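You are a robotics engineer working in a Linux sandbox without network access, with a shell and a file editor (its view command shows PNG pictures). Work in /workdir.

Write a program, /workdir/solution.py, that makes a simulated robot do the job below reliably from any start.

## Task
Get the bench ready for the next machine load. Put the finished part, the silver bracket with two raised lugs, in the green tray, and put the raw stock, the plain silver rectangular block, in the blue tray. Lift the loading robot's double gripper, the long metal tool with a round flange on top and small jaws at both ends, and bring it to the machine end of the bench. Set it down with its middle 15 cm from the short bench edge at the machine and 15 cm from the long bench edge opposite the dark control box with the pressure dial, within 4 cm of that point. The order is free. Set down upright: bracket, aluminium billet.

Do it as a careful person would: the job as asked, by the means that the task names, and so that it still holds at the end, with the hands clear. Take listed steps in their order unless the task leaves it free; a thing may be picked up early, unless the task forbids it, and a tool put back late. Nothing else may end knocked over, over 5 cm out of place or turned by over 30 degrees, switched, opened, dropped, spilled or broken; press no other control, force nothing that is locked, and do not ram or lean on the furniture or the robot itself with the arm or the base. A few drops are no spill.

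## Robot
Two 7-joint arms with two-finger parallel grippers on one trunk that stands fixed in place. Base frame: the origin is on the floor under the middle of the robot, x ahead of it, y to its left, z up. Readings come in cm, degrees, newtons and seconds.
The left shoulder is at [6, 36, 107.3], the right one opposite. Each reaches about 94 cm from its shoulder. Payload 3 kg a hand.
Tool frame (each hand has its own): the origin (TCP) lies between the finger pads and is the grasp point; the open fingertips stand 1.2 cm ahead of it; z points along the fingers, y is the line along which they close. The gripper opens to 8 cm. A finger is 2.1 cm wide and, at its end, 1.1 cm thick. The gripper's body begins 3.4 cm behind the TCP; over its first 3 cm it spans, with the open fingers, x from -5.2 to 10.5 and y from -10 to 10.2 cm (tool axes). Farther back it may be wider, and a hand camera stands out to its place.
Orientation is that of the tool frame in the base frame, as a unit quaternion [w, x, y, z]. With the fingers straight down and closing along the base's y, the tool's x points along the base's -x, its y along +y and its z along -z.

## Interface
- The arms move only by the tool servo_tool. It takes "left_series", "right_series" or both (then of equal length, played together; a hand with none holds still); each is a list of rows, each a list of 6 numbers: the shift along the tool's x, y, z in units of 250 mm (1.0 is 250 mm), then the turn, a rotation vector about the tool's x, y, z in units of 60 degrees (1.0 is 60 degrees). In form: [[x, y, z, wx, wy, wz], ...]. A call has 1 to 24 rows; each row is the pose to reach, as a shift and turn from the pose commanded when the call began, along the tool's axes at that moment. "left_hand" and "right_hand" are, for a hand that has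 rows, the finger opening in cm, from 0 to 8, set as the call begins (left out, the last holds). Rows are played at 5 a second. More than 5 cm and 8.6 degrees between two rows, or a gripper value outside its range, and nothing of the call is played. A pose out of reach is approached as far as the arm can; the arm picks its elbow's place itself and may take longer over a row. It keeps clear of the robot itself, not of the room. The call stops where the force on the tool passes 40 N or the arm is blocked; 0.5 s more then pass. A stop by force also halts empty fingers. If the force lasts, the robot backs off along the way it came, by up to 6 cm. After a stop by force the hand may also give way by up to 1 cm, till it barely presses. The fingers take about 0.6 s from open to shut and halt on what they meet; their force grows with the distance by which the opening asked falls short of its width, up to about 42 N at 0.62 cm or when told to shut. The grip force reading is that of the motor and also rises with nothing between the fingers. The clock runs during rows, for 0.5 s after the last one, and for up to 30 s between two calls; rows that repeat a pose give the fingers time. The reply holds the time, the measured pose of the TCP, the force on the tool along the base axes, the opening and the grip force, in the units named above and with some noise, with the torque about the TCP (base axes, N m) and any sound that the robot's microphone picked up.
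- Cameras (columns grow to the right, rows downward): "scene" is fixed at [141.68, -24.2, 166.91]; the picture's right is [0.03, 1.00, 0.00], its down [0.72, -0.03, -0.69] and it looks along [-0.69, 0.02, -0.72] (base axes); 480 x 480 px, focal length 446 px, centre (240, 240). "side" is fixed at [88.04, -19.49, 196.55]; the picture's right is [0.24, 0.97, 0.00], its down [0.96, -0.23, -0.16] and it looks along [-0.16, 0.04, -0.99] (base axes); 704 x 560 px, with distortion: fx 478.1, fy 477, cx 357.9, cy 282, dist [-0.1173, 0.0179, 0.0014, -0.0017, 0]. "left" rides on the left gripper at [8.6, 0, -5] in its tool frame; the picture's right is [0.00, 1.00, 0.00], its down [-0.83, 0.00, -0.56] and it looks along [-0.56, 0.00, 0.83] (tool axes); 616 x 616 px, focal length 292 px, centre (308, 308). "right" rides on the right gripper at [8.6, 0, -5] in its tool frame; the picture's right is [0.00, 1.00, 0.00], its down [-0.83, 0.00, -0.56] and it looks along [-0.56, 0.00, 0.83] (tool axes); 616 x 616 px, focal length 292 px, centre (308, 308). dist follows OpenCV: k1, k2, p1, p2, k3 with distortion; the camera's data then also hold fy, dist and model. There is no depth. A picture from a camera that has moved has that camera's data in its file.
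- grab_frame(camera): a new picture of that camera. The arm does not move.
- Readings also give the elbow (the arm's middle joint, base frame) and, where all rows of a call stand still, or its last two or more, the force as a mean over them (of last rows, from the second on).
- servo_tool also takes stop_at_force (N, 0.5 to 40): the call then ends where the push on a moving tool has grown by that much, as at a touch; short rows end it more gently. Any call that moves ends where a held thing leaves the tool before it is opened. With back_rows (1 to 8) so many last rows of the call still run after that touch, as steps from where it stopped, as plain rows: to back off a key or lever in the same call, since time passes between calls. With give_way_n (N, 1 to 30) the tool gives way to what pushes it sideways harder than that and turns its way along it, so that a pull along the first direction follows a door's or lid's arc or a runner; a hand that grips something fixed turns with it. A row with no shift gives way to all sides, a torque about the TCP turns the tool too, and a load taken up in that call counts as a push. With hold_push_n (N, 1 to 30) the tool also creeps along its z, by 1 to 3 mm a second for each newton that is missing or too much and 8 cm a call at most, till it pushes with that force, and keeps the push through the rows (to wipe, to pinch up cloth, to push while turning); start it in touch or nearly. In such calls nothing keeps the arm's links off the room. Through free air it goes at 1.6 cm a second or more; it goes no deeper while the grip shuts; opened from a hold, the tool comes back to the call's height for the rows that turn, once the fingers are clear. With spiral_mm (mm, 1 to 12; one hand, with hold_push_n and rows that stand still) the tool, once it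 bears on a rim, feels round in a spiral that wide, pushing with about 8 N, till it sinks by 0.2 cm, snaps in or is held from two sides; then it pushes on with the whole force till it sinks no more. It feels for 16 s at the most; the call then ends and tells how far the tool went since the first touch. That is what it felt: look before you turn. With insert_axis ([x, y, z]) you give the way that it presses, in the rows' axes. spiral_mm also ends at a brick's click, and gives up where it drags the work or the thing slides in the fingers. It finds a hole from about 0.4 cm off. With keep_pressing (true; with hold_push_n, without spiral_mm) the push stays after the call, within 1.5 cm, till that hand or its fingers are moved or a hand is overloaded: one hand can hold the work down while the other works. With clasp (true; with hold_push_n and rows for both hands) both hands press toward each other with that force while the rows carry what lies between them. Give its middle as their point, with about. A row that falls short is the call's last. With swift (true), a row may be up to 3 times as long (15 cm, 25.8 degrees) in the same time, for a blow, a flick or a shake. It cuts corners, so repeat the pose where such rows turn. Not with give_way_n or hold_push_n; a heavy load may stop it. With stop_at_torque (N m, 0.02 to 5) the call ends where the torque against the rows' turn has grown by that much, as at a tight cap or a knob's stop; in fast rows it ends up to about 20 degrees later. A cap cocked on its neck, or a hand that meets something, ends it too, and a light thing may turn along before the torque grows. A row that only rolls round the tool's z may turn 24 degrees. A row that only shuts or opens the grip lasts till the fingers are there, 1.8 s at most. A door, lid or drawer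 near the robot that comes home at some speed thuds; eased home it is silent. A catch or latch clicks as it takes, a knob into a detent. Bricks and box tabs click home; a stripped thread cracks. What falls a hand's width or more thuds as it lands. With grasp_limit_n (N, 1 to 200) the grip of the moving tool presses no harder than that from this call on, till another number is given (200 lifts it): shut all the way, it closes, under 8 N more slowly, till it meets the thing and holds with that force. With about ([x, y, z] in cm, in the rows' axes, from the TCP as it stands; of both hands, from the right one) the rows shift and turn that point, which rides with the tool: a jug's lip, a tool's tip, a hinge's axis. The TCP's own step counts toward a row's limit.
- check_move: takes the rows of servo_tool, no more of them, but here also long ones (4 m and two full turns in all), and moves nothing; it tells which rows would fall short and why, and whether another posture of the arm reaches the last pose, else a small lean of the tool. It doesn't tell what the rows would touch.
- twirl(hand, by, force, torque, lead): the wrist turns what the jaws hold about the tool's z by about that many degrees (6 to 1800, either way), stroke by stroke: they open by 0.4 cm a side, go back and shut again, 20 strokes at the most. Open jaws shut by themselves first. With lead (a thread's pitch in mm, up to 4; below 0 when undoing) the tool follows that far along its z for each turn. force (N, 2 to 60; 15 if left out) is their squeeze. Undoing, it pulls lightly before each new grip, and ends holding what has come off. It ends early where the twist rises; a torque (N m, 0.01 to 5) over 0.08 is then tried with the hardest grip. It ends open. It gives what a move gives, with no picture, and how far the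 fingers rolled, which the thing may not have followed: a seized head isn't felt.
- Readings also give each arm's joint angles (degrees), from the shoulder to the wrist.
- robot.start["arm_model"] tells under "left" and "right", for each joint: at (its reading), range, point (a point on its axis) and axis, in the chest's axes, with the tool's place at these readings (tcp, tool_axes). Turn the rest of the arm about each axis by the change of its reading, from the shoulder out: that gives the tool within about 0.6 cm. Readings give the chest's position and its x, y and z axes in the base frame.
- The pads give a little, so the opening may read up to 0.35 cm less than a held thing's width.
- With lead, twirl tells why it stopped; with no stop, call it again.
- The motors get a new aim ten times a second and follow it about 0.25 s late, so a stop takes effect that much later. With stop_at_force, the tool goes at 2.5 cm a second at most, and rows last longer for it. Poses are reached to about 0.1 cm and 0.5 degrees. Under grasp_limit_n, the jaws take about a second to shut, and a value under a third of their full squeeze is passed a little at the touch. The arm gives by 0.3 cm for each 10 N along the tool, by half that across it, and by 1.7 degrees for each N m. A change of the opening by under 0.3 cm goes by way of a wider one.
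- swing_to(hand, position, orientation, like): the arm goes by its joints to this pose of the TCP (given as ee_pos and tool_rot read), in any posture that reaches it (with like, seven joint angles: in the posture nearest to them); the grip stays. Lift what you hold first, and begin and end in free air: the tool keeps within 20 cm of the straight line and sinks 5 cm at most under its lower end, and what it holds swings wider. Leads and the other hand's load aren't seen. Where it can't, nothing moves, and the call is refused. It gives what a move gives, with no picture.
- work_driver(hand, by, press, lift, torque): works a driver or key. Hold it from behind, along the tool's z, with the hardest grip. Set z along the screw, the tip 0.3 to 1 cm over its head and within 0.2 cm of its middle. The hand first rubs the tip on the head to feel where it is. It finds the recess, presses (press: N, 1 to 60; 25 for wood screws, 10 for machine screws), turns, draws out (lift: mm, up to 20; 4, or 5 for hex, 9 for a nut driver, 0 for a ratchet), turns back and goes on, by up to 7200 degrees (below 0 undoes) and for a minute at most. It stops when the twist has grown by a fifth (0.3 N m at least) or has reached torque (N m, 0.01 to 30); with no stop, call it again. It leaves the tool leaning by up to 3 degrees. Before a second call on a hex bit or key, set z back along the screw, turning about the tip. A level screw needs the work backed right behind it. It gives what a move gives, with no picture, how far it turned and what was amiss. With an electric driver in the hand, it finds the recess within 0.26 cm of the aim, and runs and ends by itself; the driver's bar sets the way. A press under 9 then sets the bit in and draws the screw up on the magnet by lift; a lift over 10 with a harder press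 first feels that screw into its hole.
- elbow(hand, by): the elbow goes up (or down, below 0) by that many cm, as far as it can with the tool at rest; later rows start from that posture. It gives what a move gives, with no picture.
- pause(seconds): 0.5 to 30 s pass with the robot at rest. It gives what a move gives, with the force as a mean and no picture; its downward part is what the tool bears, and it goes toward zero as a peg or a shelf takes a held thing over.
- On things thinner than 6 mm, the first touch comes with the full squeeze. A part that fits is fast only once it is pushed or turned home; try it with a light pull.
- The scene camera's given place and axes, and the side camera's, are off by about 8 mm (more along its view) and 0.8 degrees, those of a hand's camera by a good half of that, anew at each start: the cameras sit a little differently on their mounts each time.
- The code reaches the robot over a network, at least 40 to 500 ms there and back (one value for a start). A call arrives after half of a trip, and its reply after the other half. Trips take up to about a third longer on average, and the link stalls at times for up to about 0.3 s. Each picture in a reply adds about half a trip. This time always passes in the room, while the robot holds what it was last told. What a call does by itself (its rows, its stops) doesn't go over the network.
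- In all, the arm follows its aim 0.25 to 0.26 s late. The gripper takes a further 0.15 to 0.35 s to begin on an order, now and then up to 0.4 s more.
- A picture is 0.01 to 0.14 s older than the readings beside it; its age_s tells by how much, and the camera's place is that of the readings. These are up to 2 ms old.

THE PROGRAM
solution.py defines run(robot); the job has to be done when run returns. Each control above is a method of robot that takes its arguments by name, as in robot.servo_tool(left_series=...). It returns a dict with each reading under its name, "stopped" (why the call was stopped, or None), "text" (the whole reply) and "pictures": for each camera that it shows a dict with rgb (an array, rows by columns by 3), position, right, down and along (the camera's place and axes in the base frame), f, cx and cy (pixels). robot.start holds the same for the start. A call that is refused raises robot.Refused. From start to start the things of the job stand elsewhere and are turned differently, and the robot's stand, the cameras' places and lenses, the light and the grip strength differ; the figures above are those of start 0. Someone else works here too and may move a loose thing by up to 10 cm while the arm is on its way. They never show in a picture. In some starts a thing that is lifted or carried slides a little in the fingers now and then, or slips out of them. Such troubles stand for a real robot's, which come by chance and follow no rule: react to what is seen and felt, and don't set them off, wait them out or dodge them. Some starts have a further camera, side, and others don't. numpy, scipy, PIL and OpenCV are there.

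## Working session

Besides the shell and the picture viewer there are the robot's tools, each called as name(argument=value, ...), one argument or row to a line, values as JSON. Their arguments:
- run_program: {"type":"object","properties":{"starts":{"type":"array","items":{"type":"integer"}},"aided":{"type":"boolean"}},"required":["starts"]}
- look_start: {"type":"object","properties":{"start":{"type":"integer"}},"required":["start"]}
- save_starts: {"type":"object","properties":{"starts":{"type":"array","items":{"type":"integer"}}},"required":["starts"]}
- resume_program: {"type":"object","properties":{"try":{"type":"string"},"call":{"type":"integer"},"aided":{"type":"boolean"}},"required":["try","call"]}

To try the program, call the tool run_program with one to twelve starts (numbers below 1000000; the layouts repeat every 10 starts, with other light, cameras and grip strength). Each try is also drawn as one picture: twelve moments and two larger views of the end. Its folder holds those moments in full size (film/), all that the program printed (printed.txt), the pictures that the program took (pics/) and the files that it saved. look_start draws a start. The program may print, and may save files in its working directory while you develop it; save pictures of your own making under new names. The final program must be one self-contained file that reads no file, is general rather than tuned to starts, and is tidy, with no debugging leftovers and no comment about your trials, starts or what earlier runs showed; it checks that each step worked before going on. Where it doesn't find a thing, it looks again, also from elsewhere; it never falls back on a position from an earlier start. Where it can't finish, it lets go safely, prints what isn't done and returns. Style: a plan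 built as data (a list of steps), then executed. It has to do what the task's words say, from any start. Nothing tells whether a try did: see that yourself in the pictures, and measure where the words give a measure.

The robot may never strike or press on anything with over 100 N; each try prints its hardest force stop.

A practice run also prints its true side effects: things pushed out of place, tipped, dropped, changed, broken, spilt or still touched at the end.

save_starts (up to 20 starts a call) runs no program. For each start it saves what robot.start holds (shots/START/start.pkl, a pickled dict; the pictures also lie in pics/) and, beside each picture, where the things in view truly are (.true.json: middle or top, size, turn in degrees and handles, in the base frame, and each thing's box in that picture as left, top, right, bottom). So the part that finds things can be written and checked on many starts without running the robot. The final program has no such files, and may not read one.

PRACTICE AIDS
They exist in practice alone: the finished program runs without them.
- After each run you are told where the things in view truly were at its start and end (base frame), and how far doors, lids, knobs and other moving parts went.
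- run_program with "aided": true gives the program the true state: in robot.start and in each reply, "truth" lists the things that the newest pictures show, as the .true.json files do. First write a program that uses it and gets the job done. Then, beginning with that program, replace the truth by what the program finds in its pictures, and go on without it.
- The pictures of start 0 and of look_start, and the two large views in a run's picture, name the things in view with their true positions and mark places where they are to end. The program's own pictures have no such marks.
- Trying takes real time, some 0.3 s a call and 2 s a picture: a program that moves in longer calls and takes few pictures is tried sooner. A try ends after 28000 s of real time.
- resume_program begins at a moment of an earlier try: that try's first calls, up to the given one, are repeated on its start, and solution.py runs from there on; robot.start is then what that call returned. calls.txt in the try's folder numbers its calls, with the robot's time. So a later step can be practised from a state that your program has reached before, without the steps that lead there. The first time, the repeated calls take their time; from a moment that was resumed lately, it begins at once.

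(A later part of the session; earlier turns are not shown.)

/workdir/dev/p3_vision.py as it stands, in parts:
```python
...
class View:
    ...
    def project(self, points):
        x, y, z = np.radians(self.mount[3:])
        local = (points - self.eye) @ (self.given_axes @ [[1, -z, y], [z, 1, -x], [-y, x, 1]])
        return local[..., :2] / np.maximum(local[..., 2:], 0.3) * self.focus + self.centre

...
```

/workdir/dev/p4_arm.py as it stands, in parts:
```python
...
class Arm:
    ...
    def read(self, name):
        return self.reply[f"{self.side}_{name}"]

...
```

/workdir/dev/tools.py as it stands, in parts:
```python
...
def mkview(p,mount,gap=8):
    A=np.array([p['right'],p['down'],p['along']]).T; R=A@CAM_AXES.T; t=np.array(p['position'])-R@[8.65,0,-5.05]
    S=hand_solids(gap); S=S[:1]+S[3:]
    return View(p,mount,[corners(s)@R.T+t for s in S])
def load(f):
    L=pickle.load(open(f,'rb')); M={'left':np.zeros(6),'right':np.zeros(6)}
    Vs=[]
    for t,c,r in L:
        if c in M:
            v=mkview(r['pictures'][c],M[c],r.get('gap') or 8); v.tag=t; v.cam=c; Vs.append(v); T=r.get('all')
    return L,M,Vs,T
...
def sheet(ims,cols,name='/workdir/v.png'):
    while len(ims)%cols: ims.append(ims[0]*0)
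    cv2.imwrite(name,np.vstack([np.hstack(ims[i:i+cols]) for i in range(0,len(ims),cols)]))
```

run_program(
  starts=[31,32,33,34],
  aided=true,
)

```text
start 31: the program ran to its end; ended at 266 s after 86 calls; force stops 0; side effects: none; picture: runs/007_start31/film.png
truly, at the start (base frame, cm): clamped bracket middle [66.6, 18.1, 86.8], turned 84.0 degrees; out tray top [85.0, -12.0, 85.4], turned 180.0 degrees; aluminium billet middle [58.1, -2.7, 87.0], turned -46.0 degrees; tray top [84.7, -52.2, 85.4], turned 165.0 degrees; double gripper middle [64.3, -17.7, 87.3], turned -84.0 degrees; loading bench top top [84.0, 0.0, 85.0], turned -180.0 degrees; second gripper left jaw middle [65.3, -27.2, 86.3], slid to 0.0 (shut 0.0, open 0.5); second gripper right jaw middle [68.2, -26.9, 86.3], slid to 0.0 (shut 0.0, open 0.5); first gripper left jaw middle [63.2, -8.1, 86.3], slid to 0.0 (shut 0.0, open 0.5); first gripper right jaw middle [66.1, -7.8, 86.3], slid to 0.0 (shut 0.0, open 0.5)
truly, at the end (base frame, cm): clamped bracket middle [85.1, -12.0, 87.2], turned 85.0 degrees; out tray top [85.0, -12.0, 85.4], turned 180.0 degrees; aluminium billet middle [84.7, -52.3, 87.4], turned -45.0 degrees; tray top [84.7, -52.2, 85.4], turned 165.0 degrees; double gripper middle [61.5, -55.7, 87.3], turned -83.0 degrees; loading bench top top [84.0, 0.0, 85.0], turned -180.0 degrees; first gripper left jaw middle [60.4, -46.2, 86.3], slid to 0.0 (shut 0.0, open 0.5); first gripper right jaw middle [63.3, -45.8, 86.3], slid to 0.0 (shut 0.0, open 0.5); second gripper left jaw middle [62.6, -65.2, 86.3], slid to 0.0 (shut 0.0, open 0.5); second gripper right jaw middle [65.5, -64.9, 86.3], slid to 0.0 (shut 0.0, open 0.5)
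truly, parts that move: second gripper left jaw slides from 0 (shut) to 5 (open) mm: 0 at the start, 0 to 0 on the way, 0 at the end; second gripper right jaw slides from 0 (shut) to 5 (open) mm: 0 at the start, 0 to 0 on the way, 0 at the end; first gripper left jaw slides from 0 (shut) to 5 (open) mm: 0 at the start, 0 to 0 on the way, 0 at the end; first gripper right jaw slides from 0 (shut) to 5 (open) mm: 0 at the start, 0 to 0 on the way, 0 at the end; gauge lift lever turns from 0 (shut) to 55 (open) degrees: -0 at the start, -0 to -0 on the way, -0 at the end; gauge plunger slides from 0 (shut) to 25 (open) mm: -0 at the start, -0 to -0 on the way, -0 at the end; air valve turns from 0 (shut) to 90 (open) degrees: 90 at the start, 90 to 90 on the way, 90 at the end; load tilt button slides from 0 (shut) to 4 (open) mm: -0 at the start, -0 to -0 on the way, -0 at the end

start 32: the program ran to its end; ended at 275 s after 96 calls; force stops 0; side effects: none; picture: runs/007_start32/film.png
truly, at the start (base frame, cm): clamped bracket middle [73.5, 0.0, 86.8], turned -134.0 degrees; out tray top [82.4, -17.1, 85.4], turned 102.0 degrees; aluminium billet middle [53.3, -7.7, 87.0], turned -9.0 degrees; tray top [91.9, -48.3, 85.4], turned -129.0 degrees; double gripper middle [56.2, -40.2, 87.3], turned -117.0 degrees; loading bench top top [84.0, -5.0, 85.0], turned -180.0 degrees; second gripper left jaw middle [51.9, -48.8, 86.3], slid to 0.0 (shut 0.0, open 0.5); second gripper right jaw middle [54.5, -50.1, 86.3], slid to 0.0 (shut 0.0, open 0.5); first gripper left jaw middle [60.5, -31.7, 86.3], slid to 0.0 (shut 0.0, open 0.5); first gripper right jaw middle [63.1, -33.0, 86.3], slid to 0.0 (shut 0.0, open 0.5); spray bottle trigger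 middle [86.7, 60.5, 107.5], turned to -0.0 degrees (shut 0.0, open 20.0); spray bottle middle [83.0, 60.5, 98.5], turned -180.0 degrees
truly, at the end (base frame, cm): clamped bracket middle [81.5, -17.4, 87.2], turned -139.0 degrees; out tray top [82.4, -17.1, 85.4], turned 102.0 degrees; aluminium billet middle [89.8, -47.9, 87.4], turned -9.0 degrees; tray top [91.9, -48.3, 85.4], turned -129.0 degrees; double gripper middle [61.9, -60.0, 87.3], turned -117.0 degrees; loading bench top top [84.0, -5.0, 85.0], turned -180.0 degrees; first gripper left jaw middle [66.2, -51.5, 86.3], slid to 0.0 (shut 0.0, open 0.5); first gripper right jaw middle [68.8, -52.8, 86.3], slid to 0.0 (shut 0.0, open 0.5); second gripper left jaw middle [57.5, -68.6, 86.3], slid to 0.0 (shut 0.0, open 0.5); second gripper right jaw middle [60.2, -69.9, 86.3], slid to 0.0 (shut 0.0, open 0.5)
truly, parts that move: second gripper left jaw slides from 0 (shut) to 5 (open) mm: 0 at the start, 0 to 0 on the way, 0 at the end; second gripper right jaw slides from 0 (shut) to 5 (open) mm: 0 at the start, 0 to 0 on the way, 0 at the end; first gripper left jaw slides from 0 (shut) to 5 (open) mm: 0 at the start, 0 to 0 on the way, 0 at the end; first gripper right jaw slides from 0 (shut) to 5 (open) mm: 0 at the start, 0 to 0 on the way, 0 at the end; spray bottle trigger turns from 0 (shut) to 20 (open) degrees: -0 at the start, -0 to -0 on the way, -0 at the end; gauge lift lever turns from 0 (shut) to 55 (open) degrees: -0 at the start, -0 to -0 on the way, -0 at the end; gauge plunger slides from 0 (shut) to 25 (open) mm: -0 at the start, -0 to -0 on the way, -0 at the end; air valve turns from 0 (shut) to 90 (open) degrees: 90 at the start, 90 to 90 on the way, 90 at the end
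bracket: it is not where it was; looking again

start 33: the program ran to its end; ended at 253 s after 85 calls; force stops 0; side effects: none; picture: runs/007_start33/film.png
truly, at the start (base frame, cm): clamped bracket middle [57.8, 6.4, 86.8], turned 45.0 degrees; out tray top [90.0, -17.0, 85.4], turned 180.0 degrees; aluminium billet middle [75.6, -3.7, 87.0], turned 164.0 degrees; tray top [92.7, -45.6, 85.4], turned 13.0 degrees; double gripper middle [72.3, -24.6, 87.3], turned -86.0 degrees; loading bench top top [89.0, -5.0, 85.0], turned -180.0 degrees; chip brush middle [85.5, 6.2, 85.8], turned -90.0 degrees; sponge middle [92.5, 13.0, 86.6]; second gripper left jaw middle [73.0, -34.2, 86.3], slid to 0.0 (shut 0.0, open 0.5); first gripper left jaw middle [71.5, -15.1, 86.3], slid to 0.0 (shut 0.0, open 0.5); first gripper right jaw middle [74.4, -14.8, 86.3], slid to 0.0 (shut 0.0, open 0.5); second gripper right jaw middle [75.9, -33.9, 86.3], slid to 0.0 (shut 0.0, open 0.5); cleaning cloth middle [90.3, 30.3, 85.1]
truly, at the end (base frame, cm): clamped bracket middle [89.1, -17.0, 87.2], turned 91.0 degrees; out tray top [90.0, -17.0, 85.4], turned -180.0 degrees; aluminium billet middle [91.2, -43.0, 87.4], turned 179.0 degrees; tray top [92.7, -45.6, 85.4], turned 13.0 degrees; double gripper middle [66.8, -60.7, 87.3], turned -86.0 degrees; loading bench top top [89.0, -5.0, 85.0], turned -180.0 degrees; first gripper left jaw middle [66.1, -51.2, 86.3], slid to 0.0 (shut 0.0, open 0.5); first gripper right jaw middle [69.0, -50.9, 86.3], slid to 0.0 (shut 0.0, open 0.5)
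truly, parts that move: second gripper left jaw slides from 0 (shut) to 5 (open) mm: 0 at the start, 0 to 0 on the way, 0 at the end; first gripper left jaw slides from 0 (shut) to 5 (open) mm: 0 at the start, 0 to 0 on the way, 0 at the end; first gripper right jaw slides from 0 (shut) to 5 (open) mm: 0 at the start, 0 to 0 on the way, 0 at the end; second gripper right jaw slides from 0 (shut) to 5 (open) mm: 0 at the start, 0 to 0 on the way, 0 at the end; gauge lift lever turns from 0 (shut) to 55 (open) degrees: -0 at the start, -0 to -0 on the way, -0 at the end; load tilt button slides from 0 (shut) to 4 (open) mm: -0 at the start, -0 to -0 on the way, -0 at the end; gauge plunger slides from 0 (shut) to 25 (open) mm: -0 at the start, -0 to -0 on the way, -0 at the end; air valve turns from 0 (shut) to 90 (open) degrees: 90 at the start, 90 to 90 on the way, 90 at the end

start 34: the program ran to its end; ended at 279 s after 94 calls; force stops 0; side effects: none; picture: runs/007_start34/film.png
truly, at the start (base frame, cm): clamped bracket middle [62.7, 4.2, 86.8], turned 8.0 degrees; out tray top [86.3, -26.4, 85.4], turned -103.0 degrees; aluminium billet middle [68.4, -23.1, 87.0], turned -17.0 degrees; tray top [87.2, -54.4, 85.4], turned 91.0 degrees; double gripper middle [57.5, -18.2, 87.3], turned -105.0 degrees; loading bench top top [84.0, -5.0, 85.0], turned -180.0 degrees; first gripper left jaw middle [60.0, -9.0, 86.3], slid to 0.0 (shut 0.0, open 0.5); first gripper right jaw middle [62.8, -9.7, 86.3], slid to 0.0 (shut 0.0, open 0.5); second gripper left jaw middle [55.0, -27.5, 86.3], slid to 0.0 (shut 0.0, open 0.5); second gripper right jaw middle [57.8, -28.2, 86.3], slid to 0.0 (shut 0.0, open 0.5); chip brush middle [80.5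, 6.2, 85.8], turned -90.0 degrees
truly, at the end (base frame, cm): clamped bracket middle [83.1, -26.7, 87.2], turned 10.0 degrees; out tray top [86.3, -26.4, 85.4], turned -103.0 degrees; aluminium billet middle [85.3, -54.5, 87.4], turned -17.0 degrees; tray top [87.2, -54.4, 85.4], turned 92.0 degrees; double gripper middle [61.6, -60.3, 87.3], turned -105.0 degrees; loading bench top top [84.0, -5.0, 85.0], turned -180.0 degrees; first gripper left jaw middle [64.1, -51.0, 86.3], slid to 0.0 (shut 0.0, open 0.5); first gripper right jaw middle [66.9, -51.8, 86.3], slid to 0.0 (shut 0.0, open 0.5); second gripper left jaw middle [59.1, -69.5, 86.3], slid to 0.0 (shut 0.0, open 0.5); second gripper right jaw middle [61.9, -70.3, 86.3], slid to 0.0 (shut 0.0, open 0.5)
truly, parts that move: first gripper left jaw slides from 0 (shut) to 5 (open) mm: 0 at the start, 0 to 0 on the way, 0 at the end; first gripper right jaw slides from 0 (shut) to 5 (open) mm: 0 at the start, 0 to 0 on the way, 0 at the end; second gripper left jaw slides from 0 (shut) to 5 (open) mm: 0 at the start, 0 to 0 on the way, 0 at the end; second gripper right jaw slides from 0 (shut) to 5 (open) mm: 0 at the start, 0 to 0 on the way, 0 at the end; gauge lift lever turns from 0 (shut) to 55 (open) degrees: -0 at the start, -0 to -0 on the way, -0 at the end; gauge plunger slides from 0 (shut) to 25 (open) mm: -0 at the start, -0 to -0 on the way, -0 at the end; load tilt button slides from 0 (shut) to 4 (open) mm: -0 at the start, -0 to -0 on the way, -0 at the end; level button slides from 0 (shut) to 4 (open) mm: -0 at the start, -0 to -0 on the way, -0 at the end
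bracket: it is not where it was; looking again
```

```bash
cd /workdir; sed -i 's/; the commanded pose.*//' runs/007_*/debug.txt; cut -c1-190 runs/007_start32/debug.txt; for s in 31 33 34; do echo == $s; grep -E 'choose|gap|elbow|truth|look|still.*bracket' runs/007_start$s/debug.txt | cut -c1-150; done
```

```text
  [21] recognise 9v 62t 22s double gripper (57.6,-41.0) yaw 64 st 0 sc 0.40 err 1.66 1.4 [(0, 0.21), (0, 0.16), (0, 0.15)]
  [21] recognise 9v 106t 14s billet (53.4,-7.7) yaw 172 st 0 sc 0.66 err 0.08 0.5 [(0, 0.2), (0, 0.3), (0, 0.18)]
  [21] recognise 9v 106t 20s bracket (73.6,-0.1) yaw 135 st 0 sc 0.63 err 0.13 -0.5 [(0, 0.25), (0, 0.24), (0, 0.22)]
  [21] survey 71s floor 85.01 green tray (82.5,-17.2) yaw 102 st 0 sc 0.82 err 0.13 -0.0; blue tray (91.9,-48.4) yaw 50 st 0 sc 0.65 err 0.10 -0.6; bench corner (48.0,-75.7) yaw -0 st 0 sc 0
done: look over the bench
  [23] choose 0s right w 6.2 open 8 pick [ 57.5 -41.   88.4  63.2   0. ] put [ 63.1 -60.7  88.4  63.2   0. ] cost 0.3 AtPoint
  [25] still? double gripper (57.5,-41.0) yaw 63 st 0 sc 0.52 err 1.53 0.1
  [27] still? double gripper (57.5,-40.9) yaw 63 st 0 sc 0.43 err 1.53 0.3
    [30] t=86.0 right [57.47, -40.93, 88.35] gap 6.19 F [-0.7, 0.6, 1.3] None
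    [34] t=97.0 right [63.13, -60.66, 88.37] gap 6.19 F [-0.6, -0.4, -8.5] stopped in row 14 (right hand): the force on the tool changed by as much as was asked
      truth double gripper [61.9, -60.0, 87.3] yaw -117.0 tilt 0
  [38] recognise 1v 6t 2s double gripper (63.2,-60.7) yaw 63 st 0 sc 0.52 err 1.50 -0.3 [(0, 0.17), (0, 0.14), (0, 0.14)]
done: bring the double gripper to its place
  [39] choose 3s right w 0.8 open 3.8 pick [ 7.360e+01 -1.000e-01  8.720e+01  1.357e+02  0.000e+00] put [ 81.5 -17.4  87.6 135.7   0. ] cost 1.0 InTray
  [41] still? bracket (73.5,-0.1) yaw 136 st 0 sc 0.66 err 0.07 -0.2
      truth clamped bracket [66.7, -4.6, 86.8] yaw -139.0 tilt 0
  [43] still? bracket (77.4,-3.3) yaw 135 st 0 sc 0.08 err 10.78 4.4
bracket: it is not where it was; looking again
  [47] recognise 2v 18t 8s bracket (66.7,-4.6) yaw 131 st 0 sc 0.75 err 0.01 -0.0 [(1, 0.29), (1, 0.35), (0, 0.31)]
  [48] choose 2s right w 0.8 open 3.8 pick [ 66.7  -4.6  87.2 131.    0. ] put [ 81.5 -17.4  87.6 131.    0. ] cost 0.3 InTray
  [50] still? bracket (66.7,-4.6) yaw 131 st 0 sc 0.68 err 0.04 0.1
  [52] still? bracket (66.7,-4.6) yaw 131 st 0 sc 0.69 err 0.01 0.0
    [55] t=149.5 right [66.67, -4.52, 87.19] gap 0.73 F [0.3, -0.1, 0.3] None
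      truth clamped bracket [81.5, -17.4, 92.2] yaw -139.0 tilt 0
    [60] t=163.4 right [81.43, -17.36, 87.61] gap 0.73 F [-0.6, 0.5, 0.1] stopped in row 15 (right hand): the force on the tool changed by as much as was asked
      truth clamped bracket [81.5, -17.4, 87.2] yaw -139.0 tilt 0
  [64] recognise 1v 6t 2s bracket (81.5,-17.5) yaw 131 st 0 sc 0.67 err 0.10 0.1 [(1, 0.26), (0, 0.2), (1, 0.25)]
done: bring the bracket to its place
  [65] choose 1s right w 2.2 open 5.2 pick [ 53.4  -7.8  87.8 171.8  22. ] put [ 89.8 -47.9  88.2 171.8  22. ] cost 1.7 InTray
  [67] still? billet (53.3,-7.8) yaw 172 st 0 sc 0.76 err 0.08 0.7
  [69] still? billet (53.3,-7.8) yaw 172 st 0 sc 0.59 err 0.09 1.1
    [72] t=187.5 right [53.33, -7.86, 87.89] gap 2.16 F [-0.2, -0.3, -0.1] None
      truth aluminium billet [89.8, -47.8, 92.3] yaw -8.0 tilt 1
    [78] t=206.0 right [89.86, -47.95, 88.32] gap 2.16 F [-0.7, -0.2, 1.0] stopped in row 16 (right hand): the force on the tool changed by as much as was asked
      truth aluminium billet [89.8, -47.9, 87.4] yaw -9.0 tilt 0
  [82] recognise 1v 3t 1s billet (89.8,-48.0) yaw 172 st 0 sc 0.74 err 0.10 1.1 [(2, 0.58), (2, 0.3), (1, 0.3)]
done: bring the billet to its place
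  [86] recognise 2v 18t 5s double gripper (63.2,-60.8) yaw 64 st 0 sc 0.57 err 1.55 0.9 [(0, 0.22), (0, 0.18), (0, 0.17)]
done: see the double gripper at its place
  [90] recognise 2v 21t 9s bracket (81.5,-17.5) yaw 131 st 0 sc 0.70 err 0.06 0.2 [(1, 0.34), (1, 0.28), (1, 0.28)]
done: see the bracket at its place
  [94] recognise 2v 14t 6s billet (89.9,-48.0) yaw 172 st 0 sc 0.84 err 0.10 1.1 [(1, 0.24), (1, 0.23), (1, 0.25)]
done: see the billet at its place
done: take the hands clear
elbow y min -46.46
== 31
done: look over the bench
  [23] choose 0s right w 6.2 open 8 pick [ 65.6 -17.5  88.4  96.5   0. ] put [ 63.  -55.6  88.4  96.5   0. ] cost 0.5 AtPoint
    [30] t=94.9 right [65.61, -17.56, 88.33] gap 6.16 F [0.2, -0.8, 0.1] None
    [34] t=108.0 right [62.97, -55.58, 88.34] gap 6.16 F [-0.7, -0.4, -5.3] stopped in row 15 (right hand): the force on the tool changed by as much a
      truth double gripper [61.5, -55.7, 87.3] yaw -83.0 tilt 0
  [39] choose 2s right w 0.8 open 3.8 pick [ 66.6  18.1  87.5 174.8  22. ] put [ 85.  -12.   87.9 174.8  22. ] cost 2.2 InTray
  [41] still? bracket (66.5,18.0) yaw -5 st 0 sc 0.58 err 0.10 0.9
  [43] still? bracket (66.5,18.0) yaw -6 st 0 sc 0.56 err 0.13 0.4
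    [46] t=136.8 right [66.54, 17.94, 87.51] gap 0.73 F [-0.1, -0.2, 0.5] None
      truth clamped bracket [85.1, -12.0, 92.2] yaw 85.0 tilt 0
    [51] t=153.6 right [84.98, -11.93, 87.95] gap 0.73 F [0.1, 1.9, 0.8] stopped in row 14 (right hand): the force on the tool changed by as much as w
      truth clamped bracket [85.1, -12.0, 87.2] yaw 85.0 tilt 0
  [56] choose 2s right w 2.2 open 5.2 pick [ 58.   -2.7  87.7 134.4  12. ] put [ 84.7 -52.3  88.1 134.4  12. ] cost 0.9 InTray
    [63] t=180.2 right [57.93, -2.78, 87.69] gap 2.17 F [0.3, -1.4, -0.5] None
      truth aluminium billet [84.8, -52.1, 92.4] yaw -45.0 tilt 0
    [69] t=199.9 right [84.66, -52.27, 88.11] gap 2.17 F [0.1, 0.8, 0.4] stopped in row 15 (right hand): the force on the tool changed by as much as w
      truth aluminium billet [84.7, -52.3, 87.4] yaw -45.0 tilt 0
elbow y min -44.03
== 33
done: look over the bench
  [23] choose 0s right w 6.2 open 8 pick [ 73.8 -24.5  88.5 -85.6   0. ] put [ 68.2 -60.7  88.5 -85.6   0. ] cost 0.4 AtPoint
    [30] t=92.6 right [73.79, -24.48, 88.51] gap 6.2 F [-0.6, 0.7, 0.0] None
    [34] t=103.9 right [68.18, -60.62, 89.22] gap 6.19 F [-0.1, 0.8, -6.5] stopped in row 9 (right hand): the force on the tool changed by as much as 
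      truth double gripper [66.8, -60.7, 87.3] yaw -86.0 tilt 0
  [39] choose 3s right w 0.8 open 3.8 pick [ 58.    6.3  87.7 -44.3 -25. ] put [ 89.2 -17.   88.1   0.7 -25. ] cost 2.3 InTray
  [41] still? bracket (57.9,6.4) yaw 136 st 0 sc 0.65 err 0.07 0.7
  [43] still? bracket (57.9,6.4) yaw 135 st 0 sc 0.68 err 0.08 0.5
    [46] t=133.3 right [57.91, 6.39, 87.69] gap 0.7 F [0.3, 0.1, 0.1] None
      truth clamped bracket [89.1, -17.0, 92.1] yaw 91.0 tilt 1
    [51] t=149.6 right [89.16, -17.02, 88.55] gap 0.7 F [-0.3, 0.2, 0.3] stopped in row 13 (right hand): the force on the tool changed by as much as w
      truth clamped bracket [89.1, -17.0, 87.2] yaw 91.0 tilt 0
  [56] choose 0s right w 2.2 open 5.2 pick [ 75.8  -3.8  88.  -15.7 -25. ] put [ 91.3 -43.   88.4  -0.7 -25. ] cost 2.1 InTray
    [63] t=173.8 right [75.73, -3.68, 87.98] gap 2.15 F [-0.7, -0.7, -0.3] None
      truth aluminium billet [91.2, -43.0, 92.2] yaw 179.0 tilt 0
    [68] t=190.3 right [91.26, -43.03, 88.38] gap 2.15 F [0.1, -0.1, 1.0] stopped in row 16 (right hand): the force on the tool changed by as much as 
      truth aluminium billet [91.2, -43.0, 87.4] yaw 179.0 tilt 0
elbow y min -50.27
== 34
done: look over the bench
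  [23] choose 0s right w 6.2 open 8 pick [ 58.9 -18.5  88.3  74.8   0. ] put [ 63.  -60.5  88.3  74.8   0. ] cost 0.4 AtPoint
    [30] t=92.3 right [58.85, -18.5, 88.41] gap 6.2 F [0.4, 0.6, -0.1] None
    [34] t=105.7 right [62.99, -60.53, 88.42] gap 6.2 F [0.2, -0.1, -7.5] stopped in row 15 (right hand): the force on the tool changed by as much as 
      truth double gripper [61.6, -60.3, 87.3] yaw -105.0 tilt 0
  [39] choose 2s right w 0.8 open 3.8 pick [62.7  4.3 87.1 98.3  0. ] put [ 83.1 -26.6  87.5  98.3   0. ] cost 0.5 InTray
  [41] still? bracket (62.6,4.3) yaw 98 st 0 sc 0.66 err 0.16 0.1
      truth clamped bracket [58.3, -3.6, 86.8] yaw 11.0 tilt 0
  [43] still? bracket (62.6,4.3) yaw 98 st 0 sc 0.00 err 9.04 -2.9
bracket: it is not where it was; looking again
  [48] choose 2s right w 0.8 open 3.8 pick [ 58.2  -3.6  87.1 100.7   0. ] put [ 83.1 -26.6  87.5 100.7   0. ] cost 0.6 InTray
  [50] still? bracket (58.2,-3.5) yaw 101 st 0 sc 0.65 err 0.11 0.4
  [52] still? bracket (58.2,-3.5) yaw 101 st 0 sc 0.62 err 0.12 0.0
    [55] t=158.0 right [58.27, -3.47, 87.08] gap 0.73 F [0.0, -0.5, -0.4] None
      truth clamped bracket [83.1, -26.8, 92.1] yaw 10.0 tilt 0
    [60] t=173.5 right [83.12, -26.58, 87.96] gap 0.73 F [0.8, 0.0, 0.4] stopped in row 13 (right hand): the force on the tool changed by as much as w
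      truth clamped bracket [83.1, -26.7, 87.2] yaw 10.0 tilt 0
  [65] choose 1s right w 2.2 open 5.2 pick [ 68.4 -23.   87.6 163.1  12. ] put [ 85.2 -54.4  88.  163.1  12. ] cost 1.2 InTray
    [72] t=197.7 right [68.27, -23.08, 87.62] gap 2.16 F [-0.7, -0.2, -0.1] None
      truth aluminium billet [85.4, -54.5, 92.4] yaw -17.0 tilt 0
    [77] t=214.2 right [85.19, -54.41, 88.02] gap 2.16 F [0.8, -0.2, 0.0] stopped in row 15 (right hand): the force on the tool changed by as much as 
      truth aluminium billet [85.3, -54.5, 87.4] yaw -17.0 tilt 0
elbow y min -47.06
```

View /workdir/runs/007_start34/film.png

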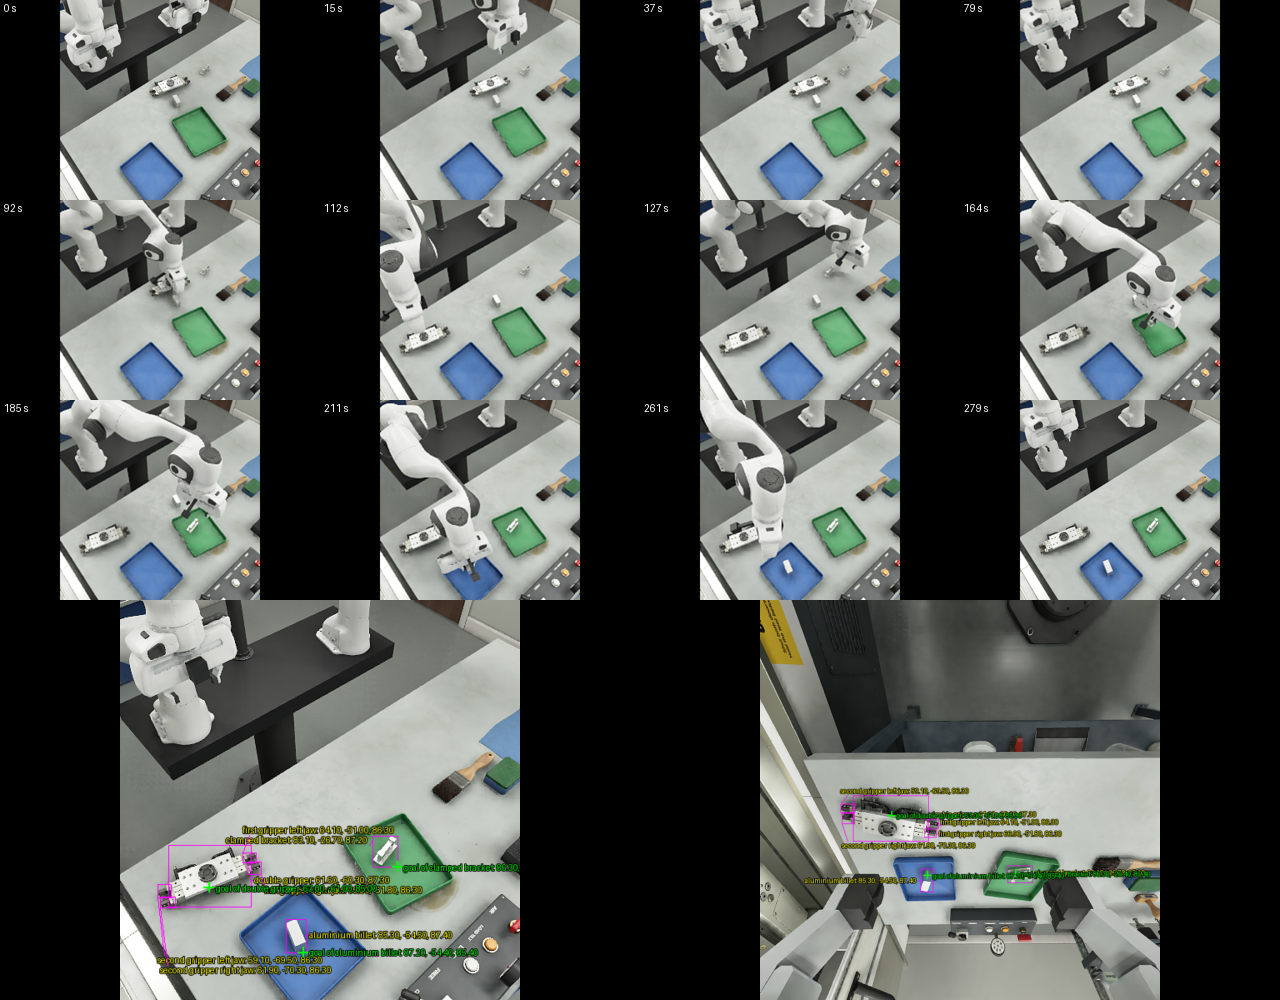

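```bash
cd /workdir; export OMP_NUM_THREADS=1 OPENBLAS_NUM_THREADS=1; cat > dev/t4.py <<'E'
exec(open('/workdir/dev/tools.py').read())
L=pickle.load(open('/workdir/runs/006_start30/log.pkl','rb'))
D={n:(c,r) for n,c,r in L}
for n in (169,177,185,192,211,216): print(n,D[n][1]['all']['aluminium billet'])
ims=[]
for n in (167,169,197,199,214,216):
    c,r=D[n]; v=mkview(r['pictures'][c],np.zeros(6),r['gap'])
    t=r['all']['aluminium billet']; u=v.project(np.array(t['centre'])).astype(int)
    im=v.rgb[max(u[1]-110,0):max(u[1]-110,0)+220,u[0]-110:u[0]+110].astype(np.float32).mean(2)
    im=cv2.GaussianBlur(im,(0,0),1); im=np.clip((im-cv2.GaussianBlur(im,(0,0),6))*25+128,0,255)
    ims.append(cv2.resize(im,(440,440),interpolation=cv2.INTER_CUBIC).astype(np.uint8))
sheet(ims,3)
E
python3 dev/t4.py
```

```text
169 {'name': 'aluminium billet', 'centre': [68.7, 15.9, 87.0], 'size': [5.0, 2.2, 4.0], 'yaw': 56.0, 'tilt': 0, 'foot_top_z': [85.0, 89.0]}
177 {'name': 'aluminium billet', 'centre': [68.7, 16.0, 87.0], 'size': [5.0, 2.2, 4.0], 'yaw': 56.0, 'tilt': 0, 'foot_top_z': [85.0, 89.0]}
185 {'name': 'aluminium billet', 'centre': [68.7, 16.0, 87.0], 'size': [5.0, 2.2, 4.0], 'yaw': 56.0, 'tilt': 0, 'foot_top_z': [85.0, 89.0]}
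192 {'name': 'aluminium billet', 'centre': [68.1, 6.7, 86.1], 'size': [5.0, 2.2, 4.0], 'yaw': 80.0, 'tilt': 90, 'foot_top_z': [85.0, 87.2]}
211 {'name': 'aluminium billet', 'centre': [60.5, -0.1, 87.0], 'size': [5.0, 2.2, 4.0], 'yaw': 66.0, 'tilt': 180, 'foot_top_z': [85.0, 89.0]}
216 {'name': 'aluminium billet', 'centre': [60.5, -0.1, 87.0], 'size': [5.0, 2.2, 4.0], 'yaw': 66.0, 'tilt': 180, 'foot_top_z': [85.0, 89.0]}
```

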